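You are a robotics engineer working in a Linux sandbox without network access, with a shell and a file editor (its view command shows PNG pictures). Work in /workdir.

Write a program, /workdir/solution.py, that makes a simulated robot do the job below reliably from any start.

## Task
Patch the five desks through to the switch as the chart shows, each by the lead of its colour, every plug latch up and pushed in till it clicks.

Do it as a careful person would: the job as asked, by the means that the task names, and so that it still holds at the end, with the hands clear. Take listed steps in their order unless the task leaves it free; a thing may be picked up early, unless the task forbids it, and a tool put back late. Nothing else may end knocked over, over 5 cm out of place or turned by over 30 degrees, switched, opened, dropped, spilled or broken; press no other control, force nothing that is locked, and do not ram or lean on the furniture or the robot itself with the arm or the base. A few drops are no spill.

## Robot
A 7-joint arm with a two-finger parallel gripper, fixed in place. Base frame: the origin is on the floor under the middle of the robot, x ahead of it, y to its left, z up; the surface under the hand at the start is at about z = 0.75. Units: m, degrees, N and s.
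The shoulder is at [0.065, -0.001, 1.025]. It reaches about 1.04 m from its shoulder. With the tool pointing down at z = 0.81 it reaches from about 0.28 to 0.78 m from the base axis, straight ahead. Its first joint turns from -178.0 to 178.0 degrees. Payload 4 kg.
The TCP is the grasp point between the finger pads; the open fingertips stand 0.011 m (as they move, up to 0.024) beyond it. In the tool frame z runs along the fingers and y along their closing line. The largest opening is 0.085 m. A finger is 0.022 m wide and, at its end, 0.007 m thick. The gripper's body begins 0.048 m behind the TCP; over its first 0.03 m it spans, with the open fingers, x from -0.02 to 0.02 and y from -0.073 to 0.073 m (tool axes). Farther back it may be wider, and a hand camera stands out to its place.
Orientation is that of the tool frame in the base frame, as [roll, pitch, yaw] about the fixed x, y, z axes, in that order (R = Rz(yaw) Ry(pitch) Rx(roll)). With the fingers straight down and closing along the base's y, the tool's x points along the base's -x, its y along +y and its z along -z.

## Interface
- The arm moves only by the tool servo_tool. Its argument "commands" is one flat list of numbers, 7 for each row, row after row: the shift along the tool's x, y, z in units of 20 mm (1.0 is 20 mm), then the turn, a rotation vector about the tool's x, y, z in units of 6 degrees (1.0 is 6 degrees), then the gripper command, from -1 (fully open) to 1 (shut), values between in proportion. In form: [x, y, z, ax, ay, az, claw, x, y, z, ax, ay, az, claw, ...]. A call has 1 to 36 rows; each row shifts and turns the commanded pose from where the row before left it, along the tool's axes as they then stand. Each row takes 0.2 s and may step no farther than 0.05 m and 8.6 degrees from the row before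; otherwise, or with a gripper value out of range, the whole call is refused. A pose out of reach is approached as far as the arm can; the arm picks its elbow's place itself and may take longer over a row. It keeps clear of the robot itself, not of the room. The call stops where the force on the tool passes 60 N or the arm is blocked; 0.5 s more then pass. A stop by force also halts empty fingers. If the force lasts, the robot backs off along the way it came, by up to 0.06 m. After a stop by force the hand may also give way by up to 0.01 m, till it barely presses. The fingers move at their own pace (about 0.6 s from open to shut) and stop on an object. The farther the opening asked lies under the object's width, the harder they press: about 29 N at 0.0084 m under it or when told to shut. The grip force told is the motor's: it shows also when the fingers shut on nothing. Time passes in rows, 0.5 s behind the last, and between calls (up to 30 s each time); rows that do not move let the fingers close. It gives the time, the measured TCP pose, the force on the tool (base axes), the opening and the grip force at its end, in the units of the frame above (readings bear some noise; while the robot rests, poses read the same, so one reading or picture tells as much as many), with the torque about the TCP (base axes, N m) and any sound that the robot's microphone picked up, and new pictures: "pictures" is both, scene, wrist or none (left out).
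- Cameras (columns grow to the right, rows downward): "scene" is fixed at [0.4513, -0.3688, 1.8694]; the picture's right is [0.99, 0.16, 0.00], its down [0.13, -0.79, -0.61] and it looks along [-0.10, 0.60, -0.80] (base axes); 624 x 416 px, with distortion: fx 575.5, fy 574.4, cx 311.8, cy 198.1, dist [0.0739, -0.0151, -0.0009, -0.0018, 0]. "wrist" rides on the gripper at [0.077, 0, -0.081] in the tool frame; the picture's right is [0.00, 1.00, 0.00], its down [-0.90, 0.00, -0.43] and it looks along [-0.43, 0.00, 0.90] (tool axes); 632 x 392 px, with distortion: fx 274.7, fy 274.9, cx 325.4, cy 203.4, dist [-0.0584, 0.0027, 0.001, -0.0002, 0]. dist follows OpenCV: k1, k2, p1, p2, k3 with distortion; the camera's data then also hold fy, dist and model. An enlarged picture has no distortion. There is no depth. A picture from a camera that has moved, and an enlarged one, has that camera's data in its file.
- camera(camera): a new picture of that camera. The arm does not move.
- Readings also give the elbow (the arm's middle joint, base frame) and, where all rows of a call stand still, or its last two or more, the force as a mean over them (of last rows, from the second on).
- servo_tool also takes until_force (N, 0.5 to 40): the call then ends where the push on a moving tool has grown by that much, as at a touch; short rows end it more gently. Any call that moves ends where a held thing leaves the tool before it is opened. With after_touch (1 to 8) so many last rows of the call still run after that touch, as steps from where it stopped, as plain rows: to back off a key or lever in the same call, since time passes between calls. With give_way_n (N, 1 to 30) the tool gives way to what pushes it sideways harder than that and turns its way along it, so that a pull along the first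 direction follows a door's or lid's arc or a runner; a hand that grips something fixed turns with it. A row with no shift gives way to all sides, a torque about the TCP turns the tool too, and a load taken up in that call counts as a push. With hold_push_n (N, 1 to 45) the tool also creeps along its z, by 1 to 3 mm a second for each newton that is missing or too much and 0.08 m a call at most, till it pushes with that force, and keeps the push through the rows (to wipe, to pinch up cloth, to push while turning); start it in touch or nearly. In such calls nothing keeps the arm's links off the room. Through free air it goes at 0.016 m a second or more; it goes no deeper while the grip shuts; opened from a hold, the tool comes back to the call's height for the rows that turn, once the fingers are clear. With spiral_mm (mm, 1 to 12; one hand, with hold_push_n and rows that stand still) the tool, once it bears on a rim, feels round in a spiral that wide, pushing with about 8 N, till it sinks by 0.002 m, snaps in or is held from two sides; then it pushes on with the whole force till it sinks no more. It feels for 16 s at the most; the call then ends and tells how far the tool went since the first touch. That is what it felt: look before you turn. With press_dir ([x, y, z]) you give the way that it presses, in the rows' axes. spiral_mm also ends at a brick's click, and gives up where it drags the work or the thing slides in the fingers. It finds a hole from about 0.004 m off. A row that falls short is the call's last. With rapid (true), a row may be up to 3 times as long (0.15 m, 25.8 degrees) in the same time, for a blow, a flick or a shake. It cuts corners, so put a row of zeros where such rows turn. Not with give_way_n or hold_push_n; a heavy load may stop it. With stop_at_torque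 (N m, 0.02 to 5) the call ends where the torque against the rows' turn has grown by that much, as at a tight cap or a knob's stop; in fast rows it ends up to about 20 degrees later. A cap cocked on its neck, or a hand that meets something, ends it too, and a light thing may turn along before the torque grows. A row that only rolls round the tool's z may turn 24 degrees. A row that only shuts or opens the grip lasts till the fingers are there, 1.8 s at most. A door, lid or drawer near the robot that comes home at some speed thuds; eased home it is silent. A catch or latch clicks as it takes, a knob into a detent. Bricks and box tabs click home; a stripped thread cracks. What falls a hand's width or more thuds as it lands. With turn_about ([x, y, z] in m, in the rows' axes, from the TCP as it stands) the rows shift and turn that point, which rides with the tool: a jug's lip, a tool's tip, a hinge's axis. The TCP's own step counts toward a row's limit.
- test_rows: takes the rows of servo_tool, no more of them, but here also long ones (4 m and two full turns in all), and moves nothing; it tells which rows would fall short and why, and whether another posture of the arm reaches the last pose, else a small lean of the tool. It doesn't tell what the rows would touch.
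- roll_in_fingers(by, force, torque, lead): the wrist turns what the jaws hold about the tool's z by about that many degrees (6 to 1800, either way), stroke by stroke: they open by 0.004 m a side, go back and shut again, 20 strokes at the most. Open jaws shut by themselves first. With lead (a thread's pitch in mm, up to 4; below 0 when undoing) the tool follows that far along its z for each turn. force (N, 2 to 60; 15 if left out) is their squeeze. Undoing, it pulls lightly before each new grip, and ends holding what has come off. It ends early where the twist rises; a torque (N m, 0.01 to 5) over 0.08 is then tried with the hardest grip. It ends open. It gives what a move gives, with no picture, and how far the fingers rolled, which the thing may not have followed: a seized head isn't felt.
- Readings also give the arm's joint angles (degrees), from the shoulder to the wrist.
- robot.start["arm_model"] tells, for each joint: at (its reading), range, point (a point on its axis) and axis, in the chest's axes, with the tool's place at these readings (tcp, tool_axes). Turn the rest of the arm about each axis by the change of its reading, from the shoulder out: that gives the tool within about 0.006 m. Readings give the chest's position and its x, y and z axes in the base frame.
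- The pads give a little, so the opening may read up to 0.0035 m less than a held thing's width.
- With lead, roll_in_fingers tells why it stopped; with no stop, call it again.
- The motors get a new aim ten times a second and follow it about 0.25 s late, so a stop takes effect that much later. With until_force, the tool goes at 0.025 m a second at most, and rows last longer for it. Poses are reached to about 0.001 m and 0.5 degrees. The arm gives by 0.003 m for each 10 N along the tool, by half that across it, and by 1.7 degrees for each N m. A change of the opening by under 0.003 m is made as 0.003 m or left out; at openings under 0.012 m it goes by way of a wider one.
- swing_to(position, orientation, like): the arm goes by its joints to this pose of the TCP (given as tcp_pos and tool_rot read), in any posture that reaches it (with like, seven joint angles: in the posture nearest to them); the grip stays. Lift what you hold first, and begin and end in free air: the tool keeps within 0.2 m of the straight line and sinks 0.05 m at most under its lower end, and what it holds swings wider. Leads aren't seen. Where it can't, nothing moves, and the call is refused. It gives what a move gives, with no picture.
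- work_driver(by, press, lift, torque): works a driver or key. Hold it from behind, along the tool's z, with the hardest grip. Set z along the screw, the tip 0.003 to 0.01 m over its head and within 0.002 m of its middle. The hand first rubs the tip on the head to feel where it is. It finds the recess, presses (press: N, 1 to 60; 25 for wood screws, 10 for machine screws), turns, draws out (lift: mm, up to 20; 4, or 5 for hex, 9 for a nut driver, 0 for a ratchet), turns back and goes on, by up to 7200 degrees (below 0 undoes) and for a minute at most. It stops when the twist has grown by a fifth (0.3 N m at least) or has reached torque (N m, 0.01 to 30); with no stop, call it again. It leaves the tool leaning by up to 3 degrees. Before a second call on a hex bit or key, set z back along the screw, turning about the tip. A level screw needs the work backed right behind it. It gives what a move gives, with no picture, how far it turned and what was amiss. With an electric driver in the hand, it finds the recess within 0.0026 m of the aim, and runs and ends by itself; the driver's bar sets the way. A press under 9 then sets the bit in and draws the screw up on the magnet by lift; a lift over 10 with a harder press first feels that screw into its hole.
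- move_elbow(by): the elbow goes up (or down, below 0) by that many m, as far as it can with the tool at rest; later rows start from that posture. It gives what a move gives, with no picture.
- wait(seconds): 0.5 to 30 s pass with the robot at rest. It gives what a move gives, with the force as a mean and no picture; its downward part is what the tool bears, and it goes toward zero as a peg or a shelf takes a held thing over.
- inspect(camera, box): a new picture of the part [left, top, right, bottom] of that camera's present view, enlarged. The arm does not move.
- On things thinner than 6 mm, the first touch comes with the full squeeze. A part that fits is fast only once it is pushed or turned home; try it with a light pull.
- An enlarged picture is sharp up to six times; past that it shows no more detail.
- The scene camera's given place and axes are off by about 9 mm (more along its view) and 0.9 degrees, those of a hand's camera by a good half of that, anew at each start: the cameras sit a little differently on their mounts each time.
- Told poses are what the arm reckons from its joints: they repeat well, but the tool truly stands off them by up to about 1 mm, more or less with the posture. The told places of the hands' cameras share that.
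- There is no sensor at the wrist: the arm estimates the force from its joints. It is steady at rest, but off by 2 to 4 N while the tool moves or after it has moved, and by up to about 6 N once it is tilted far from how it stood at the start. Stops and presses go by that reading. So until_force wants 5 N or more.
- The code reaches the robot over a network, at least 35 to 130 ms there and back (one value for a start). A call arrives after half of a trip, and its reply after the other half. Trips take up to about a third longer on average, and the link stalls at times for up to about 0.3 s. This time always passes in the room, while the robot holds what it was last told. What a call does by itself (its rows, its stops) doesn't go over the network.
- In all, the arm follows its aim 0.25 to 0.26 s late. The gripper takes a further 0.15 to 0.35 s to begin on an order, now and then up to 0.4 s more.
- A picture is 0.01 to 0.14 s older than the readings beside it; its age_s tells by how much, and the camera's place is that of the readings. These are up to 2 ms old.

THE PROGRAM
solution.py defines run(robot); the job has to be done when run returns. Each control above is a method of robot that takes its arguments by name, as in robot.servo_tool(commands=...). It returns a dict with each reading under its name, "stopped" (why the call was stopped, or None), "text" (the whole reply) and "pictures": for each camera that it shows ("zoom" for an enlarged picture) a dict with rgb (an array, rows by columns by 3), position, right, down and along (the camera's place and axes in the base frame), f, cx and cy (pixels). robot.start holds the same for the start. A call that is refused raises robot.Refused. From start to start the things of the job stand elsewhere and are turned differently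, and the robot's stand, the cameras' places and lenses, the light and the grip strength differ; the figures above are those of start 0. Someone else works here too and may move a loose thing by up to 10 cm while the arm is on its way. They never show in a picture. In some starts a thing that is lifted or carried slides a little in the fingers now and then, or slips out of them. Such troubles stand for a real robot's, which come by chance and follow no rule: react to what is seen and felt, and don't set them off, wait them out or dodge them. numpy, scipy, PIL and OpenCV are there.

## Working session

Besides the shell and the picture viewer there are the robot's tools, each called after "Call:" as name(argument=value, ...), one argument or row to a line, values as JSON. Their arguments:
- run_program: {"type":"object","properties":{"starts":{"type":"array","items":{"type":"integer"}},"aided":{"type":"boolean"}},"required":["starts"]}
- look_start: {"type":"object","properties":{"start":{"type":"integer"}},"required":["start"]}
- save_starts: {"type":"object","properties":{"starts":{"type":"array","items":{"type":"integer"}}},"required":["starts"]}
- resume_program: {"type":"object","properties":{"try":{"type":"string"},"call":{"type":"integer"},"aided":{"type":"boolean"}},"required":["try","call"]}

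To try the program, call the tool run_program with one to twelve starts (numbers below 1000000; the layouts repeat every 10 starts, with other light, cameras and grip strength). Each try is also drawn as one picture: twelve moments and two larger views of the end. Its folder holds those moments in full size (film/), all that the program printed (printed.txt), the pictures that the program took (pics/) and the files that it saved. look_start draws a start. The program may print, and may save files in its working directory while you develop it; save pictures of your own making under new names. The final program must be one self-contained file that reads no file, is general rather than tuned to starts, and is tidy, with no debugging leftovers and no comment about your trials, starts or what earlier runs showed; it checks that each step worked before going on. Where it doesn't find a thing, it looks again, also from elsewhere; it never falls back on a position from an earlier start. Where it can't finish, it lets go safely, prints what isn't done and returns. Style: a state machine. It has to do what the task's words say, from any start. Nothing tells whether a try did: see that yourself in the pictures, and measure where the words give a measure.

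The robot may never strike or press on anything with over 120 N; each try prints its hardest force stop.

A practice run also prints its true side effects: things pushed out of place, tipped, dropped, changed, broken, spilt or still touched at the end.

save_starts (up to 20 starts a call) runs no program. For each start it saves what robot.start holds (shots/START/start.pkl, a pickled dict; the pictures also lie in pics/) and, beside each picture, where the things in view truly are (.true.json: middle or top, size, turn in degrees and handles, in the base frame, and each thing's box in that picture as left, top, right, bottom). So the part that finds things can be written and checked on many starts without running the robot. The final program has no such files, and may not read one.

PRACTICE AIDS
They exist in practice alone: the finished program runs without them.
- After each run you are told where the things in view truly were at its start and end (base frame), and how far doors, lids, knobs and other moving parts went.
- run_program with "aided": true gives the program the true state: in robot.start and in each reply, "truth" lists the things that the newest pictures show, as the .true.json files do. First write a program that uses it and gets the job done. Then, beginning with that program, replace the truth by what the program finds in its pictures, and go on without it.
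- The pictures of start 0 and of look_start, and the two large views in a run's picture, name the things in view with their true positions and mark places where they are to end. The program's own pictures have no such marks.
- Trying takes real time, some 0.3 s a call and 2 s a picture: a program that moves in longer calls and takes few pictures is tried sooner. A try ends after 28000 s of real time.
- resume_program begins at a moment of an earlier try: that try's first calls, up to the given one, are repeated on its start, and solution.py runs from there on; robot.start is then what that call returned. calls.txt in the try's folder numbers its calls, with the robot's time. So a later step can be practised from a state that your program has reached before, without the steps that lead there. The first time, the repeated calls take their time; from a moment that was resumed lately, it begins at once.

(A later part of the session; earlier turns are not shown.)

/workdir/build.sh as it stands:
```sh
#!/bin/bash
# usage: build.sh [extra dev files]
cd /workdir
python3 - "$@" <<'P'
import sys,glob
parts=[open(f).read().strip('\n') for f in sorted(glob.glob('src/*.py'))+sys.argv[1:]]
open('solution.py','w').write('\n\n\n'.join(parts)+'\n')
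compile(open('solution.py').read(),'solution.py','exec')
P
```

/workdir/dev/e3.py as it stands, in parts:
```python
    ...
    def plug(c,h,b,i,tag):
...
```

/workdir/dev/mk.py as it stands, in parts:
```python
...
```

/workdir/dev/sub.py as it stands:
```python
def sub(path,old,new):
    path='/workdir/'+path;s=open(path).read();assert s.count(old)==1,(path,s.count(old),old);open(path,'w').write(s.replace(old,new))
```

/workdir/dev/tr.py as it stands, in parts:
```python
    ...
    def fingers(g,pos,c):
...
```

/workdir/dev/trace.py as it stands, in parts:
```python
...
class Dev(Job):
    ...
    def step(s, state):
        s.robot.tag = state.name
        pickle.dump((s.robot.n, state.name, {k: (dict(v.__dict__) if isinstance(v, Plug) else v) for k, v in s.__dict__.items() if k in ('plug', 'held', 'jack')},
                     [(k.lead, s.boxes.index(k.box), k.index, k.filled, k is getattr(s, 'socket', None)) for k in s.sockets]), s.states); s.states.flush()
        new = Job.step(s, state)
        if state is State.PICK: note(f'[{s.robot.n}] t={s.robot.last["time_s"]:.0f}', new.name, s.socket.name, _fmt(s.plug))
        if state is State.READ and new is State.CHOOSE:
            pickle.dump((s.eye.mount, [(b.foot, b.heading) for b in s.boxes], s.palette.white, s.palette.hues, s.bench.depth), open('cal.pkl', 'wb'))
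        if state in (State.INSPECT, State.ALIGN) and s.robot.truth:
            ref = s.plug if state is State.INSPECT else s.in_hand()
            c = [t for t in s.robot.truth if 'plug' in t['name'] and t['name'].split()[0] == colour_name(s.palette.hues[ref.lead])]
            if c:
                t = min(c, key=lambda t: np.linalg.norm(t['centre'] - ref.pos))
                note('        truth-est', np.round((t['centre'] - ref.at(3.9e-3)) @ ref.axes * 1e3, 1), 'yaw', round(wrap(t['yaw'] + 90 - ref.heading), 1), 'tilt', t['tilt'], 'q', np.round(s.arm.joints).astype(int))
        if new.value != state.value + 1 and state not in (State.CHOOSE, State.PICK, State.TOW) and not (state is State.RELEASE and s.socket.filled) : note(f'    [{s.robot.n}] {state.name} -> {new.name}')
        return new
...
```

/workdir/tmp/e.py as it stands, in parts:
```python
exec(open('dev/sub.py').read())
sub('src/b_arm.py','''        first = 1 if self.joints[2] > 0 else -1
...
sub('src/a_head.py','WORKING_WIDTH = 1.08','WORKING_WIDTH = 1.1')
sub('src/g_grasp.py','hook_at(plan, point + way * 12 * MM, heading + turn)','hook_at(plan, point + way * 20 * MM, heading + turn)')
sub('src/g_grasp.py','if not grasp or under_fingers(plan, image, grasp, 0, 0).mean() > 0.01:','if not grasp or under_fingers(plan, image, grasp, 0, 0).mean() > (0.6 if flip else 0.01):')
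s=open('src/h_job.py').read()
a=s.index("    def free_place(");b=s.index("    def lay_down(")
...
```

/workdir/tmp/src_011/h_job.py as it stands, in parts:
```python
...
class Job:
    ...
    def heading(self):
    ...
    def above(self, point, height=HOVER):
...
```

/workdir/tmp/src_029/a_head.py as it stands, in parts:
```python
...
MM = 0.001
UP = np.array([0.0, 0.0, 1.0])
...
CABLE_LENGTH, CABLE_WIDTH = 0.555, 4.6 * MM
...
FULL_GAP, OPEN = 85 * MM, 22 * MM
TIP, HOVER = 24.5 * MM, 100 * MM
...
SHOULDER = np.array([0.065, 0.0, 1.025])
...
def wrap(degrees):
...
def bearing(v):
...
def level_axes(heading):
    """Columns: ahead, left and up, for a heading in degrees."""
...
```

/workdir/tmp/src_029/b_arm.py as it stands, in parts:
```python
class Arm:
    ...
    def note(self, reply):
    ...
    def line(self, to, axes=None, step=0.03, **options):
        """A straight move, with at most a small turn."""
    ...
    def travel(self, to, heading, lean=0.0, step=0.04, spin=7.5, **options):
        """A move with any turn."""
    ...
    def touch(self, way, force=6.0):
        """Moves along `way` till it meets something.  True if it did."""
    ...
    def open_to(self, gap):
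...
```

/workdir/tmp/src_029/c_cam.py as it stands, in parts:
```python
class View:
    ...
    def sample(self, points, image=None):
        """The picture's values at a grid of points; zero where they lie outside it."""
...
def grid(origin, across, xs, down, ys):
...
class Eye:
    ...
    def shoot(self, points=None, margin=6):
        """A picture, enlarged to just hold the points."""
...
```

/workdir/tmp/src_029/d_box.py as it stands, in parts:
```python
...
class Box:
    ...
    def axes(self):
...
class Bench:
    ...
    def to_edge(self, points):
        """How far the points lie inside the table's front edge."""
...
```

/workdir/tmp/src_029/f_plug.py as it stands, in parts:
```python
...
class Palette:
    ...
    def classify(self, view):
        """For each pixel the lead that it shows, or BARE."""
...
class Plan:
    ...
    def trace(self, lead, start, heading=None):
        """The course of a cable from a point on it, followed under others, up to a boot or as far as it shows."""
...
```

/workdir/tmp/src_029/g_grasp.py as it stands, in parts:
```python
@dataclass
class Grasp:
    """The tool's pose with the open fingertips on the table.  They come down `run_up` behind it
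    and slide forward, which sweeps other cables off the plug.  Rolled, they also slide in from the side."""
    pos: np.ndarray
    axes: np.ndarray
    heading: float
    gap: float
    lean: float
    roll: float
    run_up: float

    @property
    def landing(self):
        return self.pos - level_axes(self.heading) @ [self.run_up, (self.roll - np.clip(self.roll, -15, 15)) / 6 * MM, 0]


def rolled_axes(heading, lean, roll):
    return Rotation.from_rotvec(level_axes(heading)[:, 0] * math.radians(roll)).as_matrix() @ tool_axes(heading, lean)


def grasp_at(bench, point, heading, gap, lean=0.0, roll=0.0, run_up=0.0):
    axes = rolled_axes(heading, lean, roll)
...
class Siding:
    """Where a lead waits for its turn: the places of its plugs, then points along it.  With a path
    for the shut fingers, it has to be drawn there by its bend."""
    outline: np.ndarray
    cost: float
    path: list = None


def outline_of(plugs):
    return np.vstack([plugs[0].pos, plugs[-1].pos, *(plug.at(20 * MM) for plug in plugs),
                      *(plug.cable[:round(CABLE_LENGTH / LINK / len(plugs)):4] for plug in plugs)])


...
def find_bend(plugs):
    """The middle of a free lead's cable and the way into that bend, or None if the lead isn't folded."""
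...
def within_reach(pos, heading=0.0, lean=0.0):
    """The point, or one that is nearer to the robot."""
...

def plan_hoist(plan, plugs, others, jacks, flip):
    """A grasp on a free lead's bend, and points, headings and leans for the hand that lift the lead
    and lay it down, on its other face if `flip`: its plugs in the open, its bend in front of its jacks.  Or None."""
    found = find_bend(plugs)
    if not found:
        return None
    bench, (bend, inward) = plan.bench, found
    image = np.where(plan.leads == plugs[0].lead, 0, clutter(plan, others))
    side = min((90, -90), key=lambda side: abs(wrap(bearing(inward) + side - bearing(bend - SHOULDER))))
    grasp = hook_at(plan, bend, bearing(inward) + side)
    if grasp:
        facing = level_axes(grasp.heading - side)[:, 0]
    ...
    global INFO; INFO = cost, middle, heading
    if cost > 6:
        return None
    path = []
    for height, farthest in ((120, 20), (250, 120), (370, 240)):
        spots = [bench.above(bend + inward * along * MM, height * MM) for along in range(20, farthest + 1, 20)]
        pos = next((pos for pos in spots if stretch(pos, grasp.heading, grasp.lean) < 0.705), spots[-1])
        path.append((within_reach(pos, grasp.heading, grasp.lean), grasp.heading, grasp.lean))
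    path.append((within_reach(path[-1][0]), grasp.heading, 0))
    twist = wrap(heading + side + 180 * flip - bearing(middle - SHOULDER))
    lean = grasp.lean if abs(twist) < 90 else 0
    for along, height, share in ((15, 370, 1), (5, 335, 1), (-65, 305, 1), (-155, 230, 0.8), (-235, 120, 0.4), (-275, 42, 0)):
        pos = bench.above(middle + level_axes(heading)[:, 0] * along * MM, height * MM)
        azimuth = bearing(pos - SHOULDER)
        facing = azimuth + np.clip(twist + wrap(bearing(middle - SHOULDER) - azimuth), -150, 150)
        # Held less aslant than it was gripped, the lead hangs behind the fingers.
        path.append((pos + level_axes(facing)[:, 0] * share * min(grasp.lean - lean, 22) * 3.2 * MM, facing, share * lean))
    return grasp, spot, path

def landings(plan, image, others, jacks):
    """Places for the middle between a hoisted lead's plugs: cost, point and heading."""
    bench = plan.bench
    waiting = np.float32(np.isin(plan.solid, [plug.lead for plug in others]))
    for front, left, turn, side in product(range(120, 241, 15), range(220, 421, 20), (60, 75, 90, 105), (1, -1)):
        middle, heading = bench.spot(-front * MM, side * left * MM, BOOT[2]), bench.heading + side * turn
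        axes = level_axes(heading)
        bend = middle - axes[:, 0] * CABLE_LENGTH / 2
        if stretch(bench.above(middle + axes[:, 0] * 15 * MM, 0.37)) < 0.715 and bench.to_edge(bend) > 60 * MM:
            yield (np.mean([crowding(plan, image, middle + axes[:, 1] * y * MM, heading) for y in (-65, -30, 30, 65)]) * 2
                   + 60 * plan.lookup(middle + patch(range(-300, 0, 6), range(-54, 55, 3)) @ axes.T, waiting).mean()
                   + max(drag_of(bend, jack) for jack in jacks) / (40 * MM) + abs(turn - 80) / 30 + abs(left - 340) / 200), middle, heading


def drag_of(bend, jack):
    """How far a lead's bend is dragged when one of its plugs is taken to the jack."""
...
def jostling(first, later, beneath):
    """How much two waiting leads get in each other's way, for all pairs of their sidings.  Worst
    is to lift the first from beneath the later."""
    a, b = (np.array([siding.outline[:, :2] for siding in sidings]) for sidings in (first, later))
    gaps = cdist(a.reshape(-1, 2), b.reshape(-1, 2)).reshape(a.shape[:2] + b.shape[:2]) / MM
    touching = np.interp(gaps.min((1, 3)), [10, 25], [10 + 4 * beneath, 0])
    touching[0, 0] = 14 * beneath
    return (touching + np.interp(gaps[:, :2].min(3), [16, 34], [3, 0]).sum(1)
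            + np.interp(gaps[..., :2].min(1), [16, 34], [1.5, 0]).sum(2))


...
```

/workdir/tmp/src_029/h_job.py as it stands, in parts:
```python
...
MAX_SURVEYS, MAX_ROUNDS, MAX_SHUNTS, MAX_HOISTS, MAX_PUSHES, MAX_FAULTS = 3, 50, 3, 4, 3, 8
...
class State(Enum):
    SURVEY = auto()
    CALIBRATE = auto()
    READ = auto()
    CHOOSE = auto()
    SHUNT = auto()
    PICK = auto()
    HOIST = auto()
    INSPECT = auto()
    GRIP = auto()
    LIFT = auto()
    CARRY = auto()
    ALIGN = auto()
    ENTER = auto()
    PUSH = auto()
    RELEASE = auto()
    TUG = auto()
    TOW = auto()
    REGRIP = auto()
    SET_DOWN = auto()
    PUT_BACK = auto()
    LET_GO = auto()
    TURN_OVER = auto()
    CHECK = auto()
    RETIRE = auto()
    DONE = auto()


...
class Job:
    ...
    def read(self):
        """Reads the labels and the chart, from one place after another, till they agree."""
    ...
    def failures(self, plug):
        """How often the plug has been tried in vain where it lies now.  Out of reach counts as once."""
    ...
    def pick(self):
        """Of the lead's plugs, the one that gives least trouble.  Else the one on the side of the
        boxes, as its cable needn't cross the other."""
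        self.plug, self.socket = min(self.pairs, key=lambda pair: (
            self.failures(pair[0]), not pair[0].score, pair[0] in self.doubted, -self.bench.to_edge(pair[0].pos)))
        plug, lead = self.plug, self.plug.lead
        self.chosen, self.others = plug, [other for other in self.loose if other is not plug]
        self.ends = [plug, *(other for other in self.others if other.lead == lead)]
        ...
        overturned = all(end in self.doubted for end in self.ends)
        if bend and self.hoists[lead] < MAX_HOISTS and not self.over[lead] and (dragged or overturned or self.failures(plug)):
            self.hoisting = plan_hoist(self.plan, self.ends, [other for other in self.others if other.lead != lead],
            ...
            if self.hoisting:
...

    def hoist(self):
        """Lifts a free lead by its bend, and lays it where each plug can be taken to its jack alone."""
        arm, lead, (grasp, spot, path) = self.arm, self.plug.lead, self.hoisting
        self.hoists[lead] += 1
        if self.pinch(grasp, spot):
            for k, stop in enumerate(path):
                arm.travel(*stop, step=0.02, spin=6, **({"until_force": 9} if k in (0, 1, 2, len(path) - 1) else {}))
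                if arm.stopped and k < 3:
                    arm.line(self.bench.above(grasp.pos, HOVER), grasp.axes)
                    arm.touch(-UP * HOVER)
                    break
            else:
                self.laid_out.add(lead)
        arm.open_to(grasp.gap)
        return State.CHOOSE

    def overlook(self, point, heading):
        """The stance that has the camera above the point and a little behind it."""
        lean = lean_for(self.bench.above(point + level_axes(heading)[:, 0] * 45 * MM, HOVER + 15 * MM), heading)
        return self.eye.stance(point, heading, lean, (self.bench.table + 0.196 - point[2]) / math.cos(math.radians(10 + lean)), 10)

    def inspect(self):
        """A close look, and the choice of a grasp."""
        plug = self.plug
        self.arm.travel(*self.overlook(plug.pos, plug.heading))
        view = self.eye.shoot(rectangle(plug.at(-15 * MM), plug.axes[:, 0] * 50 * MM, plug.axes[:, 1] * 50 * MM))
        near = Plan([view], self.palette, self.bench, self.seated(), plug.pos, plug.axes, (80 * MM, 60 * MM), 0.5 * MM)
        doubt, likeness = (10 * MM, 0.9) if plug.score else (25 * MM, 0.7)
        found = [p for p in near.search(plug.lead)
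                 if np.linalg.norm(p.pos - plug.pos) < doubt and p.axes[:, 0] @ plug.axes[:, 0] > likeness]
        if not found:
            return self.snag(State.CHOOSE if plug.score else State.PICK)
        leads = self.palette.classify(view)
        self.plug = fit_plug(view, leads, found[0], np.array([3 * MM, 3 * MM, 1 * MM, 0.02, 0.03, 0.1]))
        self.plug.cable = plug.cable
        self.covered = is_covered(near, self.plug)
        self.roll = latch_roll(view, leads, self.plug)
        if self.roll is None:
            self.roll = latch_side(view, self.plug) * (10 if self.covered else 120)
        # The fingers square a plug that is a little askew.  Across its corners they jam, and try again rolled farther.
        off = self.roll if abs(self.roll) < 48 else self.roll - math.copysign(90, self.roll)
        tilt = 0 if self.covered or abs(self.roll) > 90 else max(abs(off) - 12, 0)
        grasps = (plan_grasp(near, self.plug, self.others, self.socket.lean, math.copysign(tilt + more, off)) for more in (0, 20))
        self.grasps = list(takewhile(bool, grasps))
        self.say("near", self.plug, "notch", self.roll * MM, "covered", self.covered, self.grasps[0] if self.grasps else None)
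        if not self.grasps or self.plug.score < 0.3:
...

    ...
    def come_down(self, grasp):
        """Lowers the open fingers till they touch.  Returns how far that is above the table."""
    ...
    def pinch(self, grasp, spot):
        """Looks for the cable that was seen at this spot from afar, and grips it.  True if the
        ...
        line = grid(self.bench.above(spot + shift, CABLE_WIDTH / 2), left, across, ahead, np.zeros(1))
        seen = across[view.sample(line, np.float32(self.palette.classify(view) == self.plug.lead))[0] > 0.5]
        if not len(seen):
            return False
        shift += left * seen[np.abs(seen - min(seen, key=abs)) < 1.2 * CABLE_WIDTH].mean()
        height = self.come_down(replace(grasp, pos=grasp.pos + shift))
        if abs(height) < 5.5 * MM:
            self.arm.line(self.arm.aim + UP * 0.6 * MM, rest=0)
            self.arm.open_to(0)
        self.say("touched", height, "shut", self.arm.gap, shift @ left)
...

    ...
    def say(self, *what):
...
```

View /workdir/tmp/a.png

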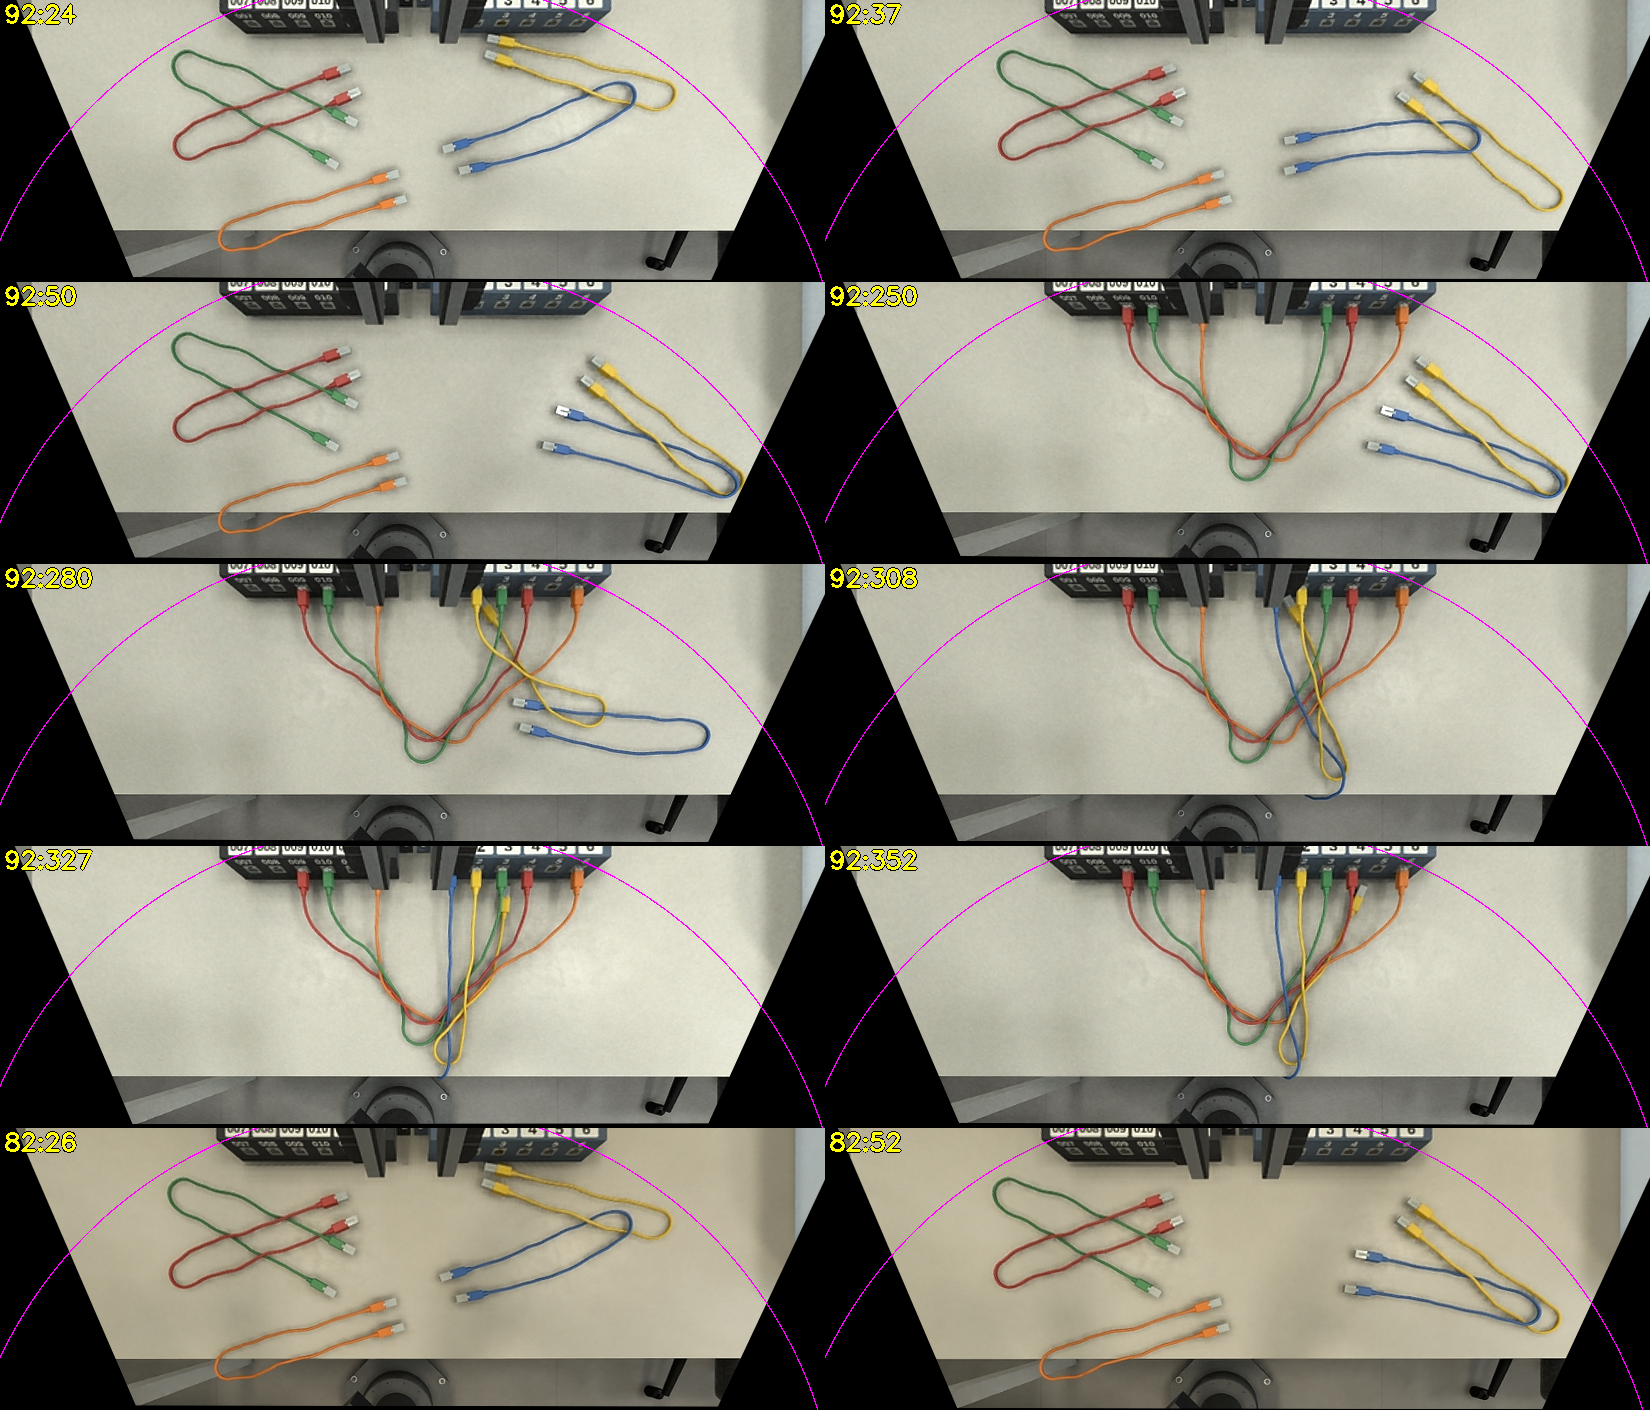

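```bash
cd /workdir && sed -n 1,84p src/a_head.py && sed -n 1,78p src/c_cam.py
```

```text
"""Patch five desks through to a switch as the patch chart shows.

The wrist camera finds the two boxes, calibrates its own mount on their jacks and labels, and
reads the chart.  Then, plug by plug: look, grip from above, carry, measure plug and jack in one
picture, push till the latch clicks, let go.  `Job` is the state machine.
"""
import math
from collections import Counter, defaultdict
from dataclasses import dataclass, field, replace
from enum import Enum, auto
from itertools import combinations, permutations, product, takewhile

import cv2
import numpy as np
from scipy import ndimage
from scipy.optimize import least_squares
from scipy.spatial.distance import cdist
from scipy.spatial.transform import Rotation

MM = 0.001
UP = np.array([0.0, 0.0, 1.0])
TABLE_Z = 0.75
WORKING_WIDTH = 1.1
LEADS = 5

# The boxes.  Heights are above the table.
PORTS, PITCH = 6, 38 * MM
BOX_WIDTH, BOX_DEPTH, BOX_HEIGHT = 249 * MM, 105 * MM, 60 * MM
JACK_HEIGHT, FRAME_HEIGHT = 30 * MM, 30.9 * MM
FRAME_SIZE, LABEL_SIZE, LABEL_BACK = (19.2 * MM, 18.9 * MM), (33.4 * MM, 22.5 * MM), 15.1 * MM

# A plug, from the middle of its coloured boot: x toward the nose, z toward the latch.
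BOOT = np.array([12.2, 7.0, 6.0]) * MM
NOSE = np.array([30.2, 5.85, 4.05]) * MM
LATCH = np.array([10.2, 2.1, 7.1]) * MM
TAIL = -22.4 * MM
SEATED = 13.5 * MM
CABLE_LENGTH, CABLE_WIDTH = 0.555, 4.6 * MM

# The hand.
FULL_GAP, OPEN = 85 * MM, 22 * MM
TIP, HOVER = 24.5 * MM, 100 * MM
# Its outline beside the jaws: height over the fingertips, and how far it stands out from a pad.
HAND = np.array([[0, 7.5], [6, 10], [12, 13], [39, 14], [46, 29], [60, 37], [80, 48]]) * MM

# The arm: its shoulder, the way from its wrist to the TCP, and how far it gives for each newton.
SHOULDER = np.array([0.065, 0.0, 1.025])
WRIST, GIVE = 0.31, 0.3 * MM


def unit(v):
    return np.asarray(v, float) / max(np.linalg.norm(v), 1e-12)


def wrap(degrees):
    return (degrees + 180) % 360 - 180


def bearing(v):
    return math.degrees(math.atan2(v[1], v[0]))


def level_axes(heading):
    """Columns: ahead, left and up, for a heading in degrees."""
    return Rotation.from_euler("z", heading, degrees=True).as_matrix()


def tool_axes(heading, lean=0.0):
    """Fingers down, or leaning ahead; they close across the heading and the camera is behind."""
    return Rotation.from_euler("yz", [180 - lean, heading], degrees=True).as_matrix()


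def rectangle(middle, a, b):
    return np.array([middle - a - b, middle + a - b, middle + a + b, middle - a + b])


def stretch(pos, heading=0.0, lean=0.0):
    """How far the wrist is from the shoulder.  The elbow is straight at 0.73."""
    return np.linalg.norm(pos - WRIST * tool_axes(heading, lean)[:, 2] - SHOULDER)


def lean_for(pos, heading, most=16):
    """The least lean that brings the pose within easy reach."""
    return min(range(0, most + 1, 4), key=lambda lean: max(stretch(pos, heading, lean), 0.695))
class View:
    """An undistorted picture with its camera; `mount` corrects the camera's told place."""

    def __init__(self, picture, mount):
        self.picture = picture
        self.rgb = np.asarray(picture["rgb"], np.float32)
        told = np.column_stack([picture["right"], picture["down"], picture["along"]])
        self.told = np.array(picture["position"], float), told
        self.f, self.centre = picture["f"], np.array([picture["cx"], picture["cy"]])
        self.remount(mount)

    def remount(self, mount):
        pos, axes = self.told
        self.pos, self.axes = pos + axes @ mount[:3], axes @ Rotation.from_rotvec(mount[3:]).as_matrix()

    def project(self, points):
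        local = (np.asarray(points) - self.pos) @ self.axes
        return self.centre + self.f * local[..., :2] / np.maximum(local[..., 2:], 1e-3)

    def shows(self, points, margin=0):
        pixels = self.project(points)
        return ((pixels >= margin) & (pixels <= np.array(self.rgb.shape[1::-1]) - 1 - margin)).all(-1)

    def rays(self, pixels):
        flat = (np.asarray(pixels, float) - self.centre) / self.f
        return np.concatenate([flat, np.ones_like(flat[..., :1])], -1) @ self.axes.T

    def on_level(self, pixels, z):
        rays = self.rays(pixels)
        return self.pos + rays * (z - self.pos[2]) / np.minimum(rays[..., 2:], -1e-3)

    def sample(self, points, image=None):
        """The picture's values at a grid of points; zero where they lie outside it."""
        pixels = self.project(points).astype(np.float32)
        return cv2.remap(self.rgb if image is None else image, pixels[..., 0], pixels[..., 1], cv2.INTER_LINEAR)


def grid(origin, across, xs, down, ys):
    return origin + np.asarray(xs)[None, :, None] * across + np.asarray(ys)[:, None, None] * down


class Eye:
    """The wrist camera."""

    def __init__(self, robot, arm):
        self.robot, self.arm = robot, arm
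        self.mount = np.zeros(6)
        first = robot.start["pictures"]["wrist"]
        told = View(first, self.mount)
        self.offset, self.turn = arm.axes.T @ (told.pos - arm.pos), arm.axes.T @ told.axes
        self.f, self.centre, self.k1 = told.f, told.centre, first.get("dist", [0])[0]
        self.size = np.array(told.rgb.shape[1::-1])

    def shoot(self, points=None, margin=6):
        """A picture, enlarged to just hold the points."""
        corner, span = np.zeros(2), self.size
        if points is not None:
            pos, axes = self.arm.pos + self.arm.axes @ self.offset, self.arm.axes @ self.turn
            local = (np.reshape(points, (-1, 3)) - pos) @ axes - self.mount[:3]
            local = local @ Rotation.from_rotvec(self.mount[3:]).as_matrix()
            flat = np.clip(local[:, :2] / np.maximum(local[:, 2:], 1e-3), -1.4, 1.4)
            pixels = self.centre + self.f * flat * (1 + self.k1 * (flat ** 2).sum(1, keepdims=True))
            low, high = pixels.min(0) - margin, pixels.max(0) + margin
            span = self.size * np.clip(((high - low) / self.size).max(), 1 / 6, 1)
            corner = np.clip((low + high - span) / 2, 0, self.size - span)
        reply = self.robot.inspect(camera="wrist", box=[int(v) for v in (*corner, *(corner + span))])
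        return View(reply["pictures"]["zoom"], self.mount)

    def stance(self, point, heading, lean, distance, slant=15.0):
        """The hand's place, heading and lean that have the camera `distance` from the point, seeing
        it `slant` degrees ahead of the fingers' line."""
        sight = tool_axes(heading, lean + slant)[:, 2]
        return point - sight * distance - tool_axes(heading, lean) @ self.offset, heading, lean

    def face(self, *stance):
        self.arm.travel(*self.stance(*stance))
```

```bash
cd /workdir && cat > tmp/ed.py <<'E'
exec(open('dev/sub.py').read())
g='src/g_grasp.py';h='src/h_job.py'
sub(g,'''def plan_hoist(plan, plugs, others, jacks, flip):
    """A grasp on a free lead's bend, and points, headings and leans for the hand that lift the lead
    and lay it down, on its other face if `flip`: its plugs in the open, its bend in front of its jacks.  Or None."""
''','''@dataclass
class Landing:
    """Where a hoisted lead is to lie: the middle between its plugs and their heading.  The hand is
    turned by `twist` from facing away from the robot."""
    middle: np.ndarray
    heading: float
    twist: float

    def path(self, bench, sway=0.0):
        """Points, headings and leans for the hand that lay down a lead which hangs that far behind the fingers."""
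        lean = np.clip(sway / SWAY_PER_DEGREE, 0, 30) if abs(self.twist) < 90 else 0
        for along, height, share in ((5, 370, 1), (5, 335, 1), (-65, 305, 1), (-155, 230, 0.8), (-235, 120, 0.4), (-275, 42, 0)):
            pos = bench.above(self.middle + level_axes(self.heading)[:, 0] * along * MM, height * MM)
            azimuth = bearing(pos - SHOULDER)
            facing = azimuth + np.clip(self.twist + wrap(bearing(self.middle - SHOULDER) - azimuth), -150, 150)
            yield pos + level_axes(facing)[:, 0] * share * (sway - lean * SWAY_PER_DEGREE), facing, share * lean


def plan_hoist(plan, plugs, others, jacks, flip):
    """A grasp on a free lead's bend; points, headings and leans for the hand that lift the lead; and where
    to lay it, on its other face if `flip`: its plugs in the open, its bend in front of its jacks.  Or None."""
''')
s=open(g).read()
a=s.index("    twist = wrap(heading + side + 180 * flip");b=s.index("def landings(")
s=s[:a]+'''    return grasp, spot, path, Landing(middle, heading, wrap(heading + side + 180 * flip - bearing(middle - SHOULDER)))


'''+s[b:]
open(g,'w').write(s)
sub(g,'''                   + max(drag_of(bend, jack) for jack in jacks) / (40 * MM) + abs(turn - 80) / 30 + abs(left - 340) / 200), middle, heading''',
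'''                   + max(drag_of(bend, jack) for jack in jacks) / (40 * MM) + max(0, 0.16 - bench.to_edge(middle)) / (25 * MM)
                   + abs(turn - 80) / 30 + abs(left - 340) / 200), middle, heading''')
sub('src/a_head.py','''CABLE_LENGTH, CABLE_WIDTH = 0.555, 4.6 * MM
''','''CABLE_LENGTH, CABLE_WIDTH = 0.555, 4.6 * MM
SWAY_PER_DEGREE = 3.2 * MM  # How far the plugs of a lead that hangs by its bend follow the hand's lean.
''')
sub(g,'''    return np.vstack([plugs[0].pos, plugs[-1].pos, *(plug.at(20 * MM) for plug in plugs),
''','''    bend, _ = find_bend(plugs) or (plugs[0].pos, None)
    return np.vstack([plugs[0].pos, plugs[-1].pos, bend, *(plug.at(20 * MM) for plug in plugs),
''')
sub(g,"the places of its plugs, then points along it.  With a path\n    for the shut","the places of its plugs and its bend, then points along it.  With\n    a path for the shut")
sub(g,'''    return (touching + np.interp(gaps[:, :2].min(3), [16, 34], [3, 0]).sum(1)
''','''    return (touching + np.interp(gaps[:, :2].min(3), [16, 34], [3, 0]).sum(1) + np.interp(gaps[:, 2].min(2), [25, 50], [4, 0])
''')
sub(h,"    HOIST = auto()\n","    HOIST = auto()\n    LAY_OUT = auto()\n")
s=open(h).read()
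a=s.index("    def hoist(self):");b=s.index("    def overlook(")
s=s[:a]+'''    def hoist(self):
        """Lifts a free lead off the table by its bend."""
        arm, (grasp, spot, path, self.landing) = self.arm, self.hoisting
        self.hoists[self.plug.lead] += 1
        if self.pinch(grasp, spot):
            for stop in path:
                arm.travel(*stop, step=0.02, spin=6, until_force=9)
                if arm.stopped:
                    arm.line(self.bench.above(grasp.pos, HOVER), grasp.axes)
                    arm.touch(-UP * HOVER)
                    break
            else:
                return State.LAY_OUT
        arm.open_to(grasp.gap)
        return State.CHOOSE

    def sway(self):
        """How far behind the fingers the hoisted lead's plugs hang, once they are at rest."""
        arm, (ahead, left, _), back = self.arm, level_axes(self.arm.heading).T, np.arange(-130, 160, 2) * MM
        arm.line(arm.aim, rest=12)
        view = self.eye.shoot()
        level = grid(arm.aim - UP * CABLE_LENGTH / 2, -ahead, back, left, np.arange(-40, 41, 2) * MM)
        seen = view.sample(level, np.float32(self.palette.classify(view) == self.plug.lead)).max(0) > 0.5
        beyond = back[~ndimage.maximum_filter1d(seen, 11)]
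        return min(beyond, default=back[-1]) - 45 * MM if seen[:5].any() else 0.0

    def lay_out(self):
        """Lays the hoisted lead where each plug can be taken to its jack alone."""
        arm = self.arm
        arm.travel(*next(self.landing.path(self.bench)), step=0.02, spin=6)
        if arm.gap > CABLE_WIDTH / 3:
            sway = self.sway()
            self.say("sway", sway)
            for stop in self.landing.path(self.bench, sway):
                arm.travel(*stop, step=0.02, spin=3, until_force=12)
            self.laid_out.add(self.plug.lead)
        arm.open_to(OPEN)
        return State.CHOOSE

'''+s[b:]
open(h,'w').write(s)
sub(h,'''        if bend and self.hoists[lead] < MAX_HOISTS and not self.over[lead] and (dragged or overturned or self.failures(plug)):''',
'''        if bend and self.hoists[lead] < MAX_HOISTS and (dragged or overturned or self.failures(plug) and not self.over[lead]):''')
sub(h,'''        seen = across[view.sample(line, np.float32(self.palette.classify(view) == self.plug.lead))[0] > 0.5]
        if not len(seen):
            return False
        shift += left * seen[np.abs(seen - min(seen, key=abs)) < 1.2 * CABLE_WIDTH].mean()
        height = self.come_down(replace(grasp, pos=grasp.pos + shift))
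        if abs(height) < 5.5 * MM:
            self.arm.line(self.arm.aim + UP * 0.6 * MM, rest=0)
''','''        leads = self.palette.classify(view)
        own = leads == self.plug.lead
        seen, foreign = (across[view.sample(line, np.float32(mask))[0] > 0.5] for mask in (own, (leads >= 0) & ~own))
        if not len(seen):
            return False
        middle = seen[np.abs(seen - min(seen, key=abs)) < 1.2 * CABLE_WIDTH].mean()
        shift += left * middle
        height = self.come_down(replace(grasp, pos=grasp.pos + shift))
        if abs(height) < 5.5 * MM:
            # With another cable between the fingers, they shut above that one.
            stacked = (np.abs(foreign - middle) < grasp.gap / 2).sum() > 3
            self.arm.line(self.arm.aim + UP * (0.6 * MM + stacked * max(0, 4 * MM - height)), rest=0)
''')
E
python3 tmp/ed.py && grep -n "until_force" src/h_job.py | wc -l
```

```text
17
```

```bash
cd /workdir && cat > tmp/ed.py <<'E'
exec(open('dev/sub.py').read())
g='src/g_grasp.py';h='src/h_job.py'
sub(g,"((5, 370, 1), (5, 335, 1), (-65, 305, 1)","((25, 370, 1), (0, 338, 1), (-65, 305, 1)")
sub(g,"middle + axes[:, 0] * 15 * MM, 0.37)) < 0.715","middle + axes[:, 0] * 25 * MM, 0.37)) < 0.718")
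sub(g,"    path.append((within_reach(path[-1][0]), grasp.heading, 0))\n","")
sub(h,'''        arm.travel(*next(self.landing.path(self.bench)), step=0.02, spin=6)
''','''        for stop in ((within_reach(arm.aim), arm.heading), next(self.landing.path(self.bench))):
            arm.travel(*stop, step=0.02, spin=6)
''')
sub(h,'''            for stop in self.landing.path(self.bench, sway):
                arm.travel(*stop, step=0.02, spin=3, until_force=12)
''','''            *stops, last = self.landing.path(self.bench, sway)
            for stop in stops:
                arm.travel(*stop, step=0.02, spin=6)
            arm.travel(*last, step=0.02, spin=6, until_force=9)
''')
E
python3 tmp/ed.py; cat > dev/x9.py <<'E'
# layout 2: after the shunts, only yellow and blue are patched
MAX_ROUNDS = 14
_choose = Dev.choose
def choose(s):
    if s.rounds == 2 and 1 in s.over[0] | {1} & s.over[0] and 0 in s.over[1] | set():
        s.sockets = [k for k in s.sockets if k.lead < 2]; note('    [0] ONLY01')
    return _choose(s)
Dev.choose = choose
Dev.check = lambda s: State.RETIRE
E
sed -i 's/if s.rounds == 2 and .*/if s.rounds == 2 and (1 in s.over[0] or 0 in s.over[1]):/' dev/x9.py; cat dev/t37.py; ls tmp/ov | wc -l
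```

```text
# offline schedule at first overviews
exec(open('/workdir/dev/lib.py').read())
import os
from multiprocessing import Pool
cv2.setNumThreads(1)
def one(run):
    name=os.path.basename(sorted(glob.glob(f'/workdir/tmp/ov/{run}_*'))[0])[:-4];pl,socks,T,vs=load_ov(name);b=pl.bench
    L=lambda p:'%.0f,%.0f'%tuple(((p-b.middle)@b.axes)[:2]/MM)
    j=Job.__new__(Job);j.plan,j.bench,j.sockets,j.snags=pl,b,socks,[];j.tries,j.shunts,j.hoists,j.laid_out,j.over=Counter(),Counter(),Counter(),set(),defaultdict(set)
    loose={l:pl.loose_plugs(l) for l in range(5)};j.loose=sum(loose.values(),[])
    for l,ps in loose.items(): j.over[l]=set().union(*map(pl.on_top,ps))&pl.touching(l)&set(loose)
    out=[]
    for w in W:
        o=j.schedule(loose);out.append(run[-3:]+' '+' '.join('ybrgo'[l]+(f'({L(s[0].outline[:2].mean(0))})' if s[0].path else '') for l,s in o.items()))
    return out
W=sys.argv[2:]
if __name__=='__main__':
    for o in Pool(2).map(one,[os.path.basename(r) for r in sorted(glob.glob(f'/workdir/runs/{sys.argv[1]}*'))]): print('\n'.join(dict.fromkeys(o)))
1187
```

```bash
cd /workdir && df -h . | tail -1; python3 dev/mk.py $(ls runs | grep ^029) >/dev/null 2>&1; python3 dev/t37.py 029 1; for r in runs/029*; do grep -m1 order $r/notes.txt | awk '{printf "%s%s%s%s%s ",$3,$4,$5,$6,$7}' | tr 01234 ybrgo; done
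```

```text
/dev/vda        252G   18G   65G  22% /
180 o g r(-77,211) y(-75,-261) b(-247,-216)
181 y b g r o(-218,218)
182 o r g b y(-107,-282)
183 o g(-139,108) r(-79,307) y(-79,-258) b(-183,-252)
184 g(-134,51) r(-93,255) y(-80,-243) b o(-237,203)
185 b r(-58,271) g(-181,225) y(-85,-238) o(-252,195)
186 o r(-74,211) g b(-249,-194) y(-104,-268)
187 g r(-47,210) y(-74,-285) b(-234,-136) o(-238,196)
188 g r y(-81,-266) b(-217,-128) o(-245,201)
189 b r(-39,260) g(-147,246) y(-74,-247) o(-230,196)
192 o r g b y(-106,-284)
195 b r(-56,271) g(-178,223) y(-84,-238) o(-246,165)
ogryb ybgro orgby ogryb grybo brgyo ogryb grybo grybo brgyo orgby brgyo 
```

```bash
cd /workdir && python3 - <<'E'
exec(open('dev/sub.py').read())
sub('dev/trace.py',"if new.value != state.value + 1 and state not in (State.CHOOSE, State.PICK, State.TOW)","if new.value != state.value + 1 and state not in (State.CHOOSE, State.PICK, State.TOW, State.LAY_OUT)")
E
./build.sh dev/hook.py dev/trace.py dev/x9.py && python3 -c "import solution"
```

```text
(no output)
```

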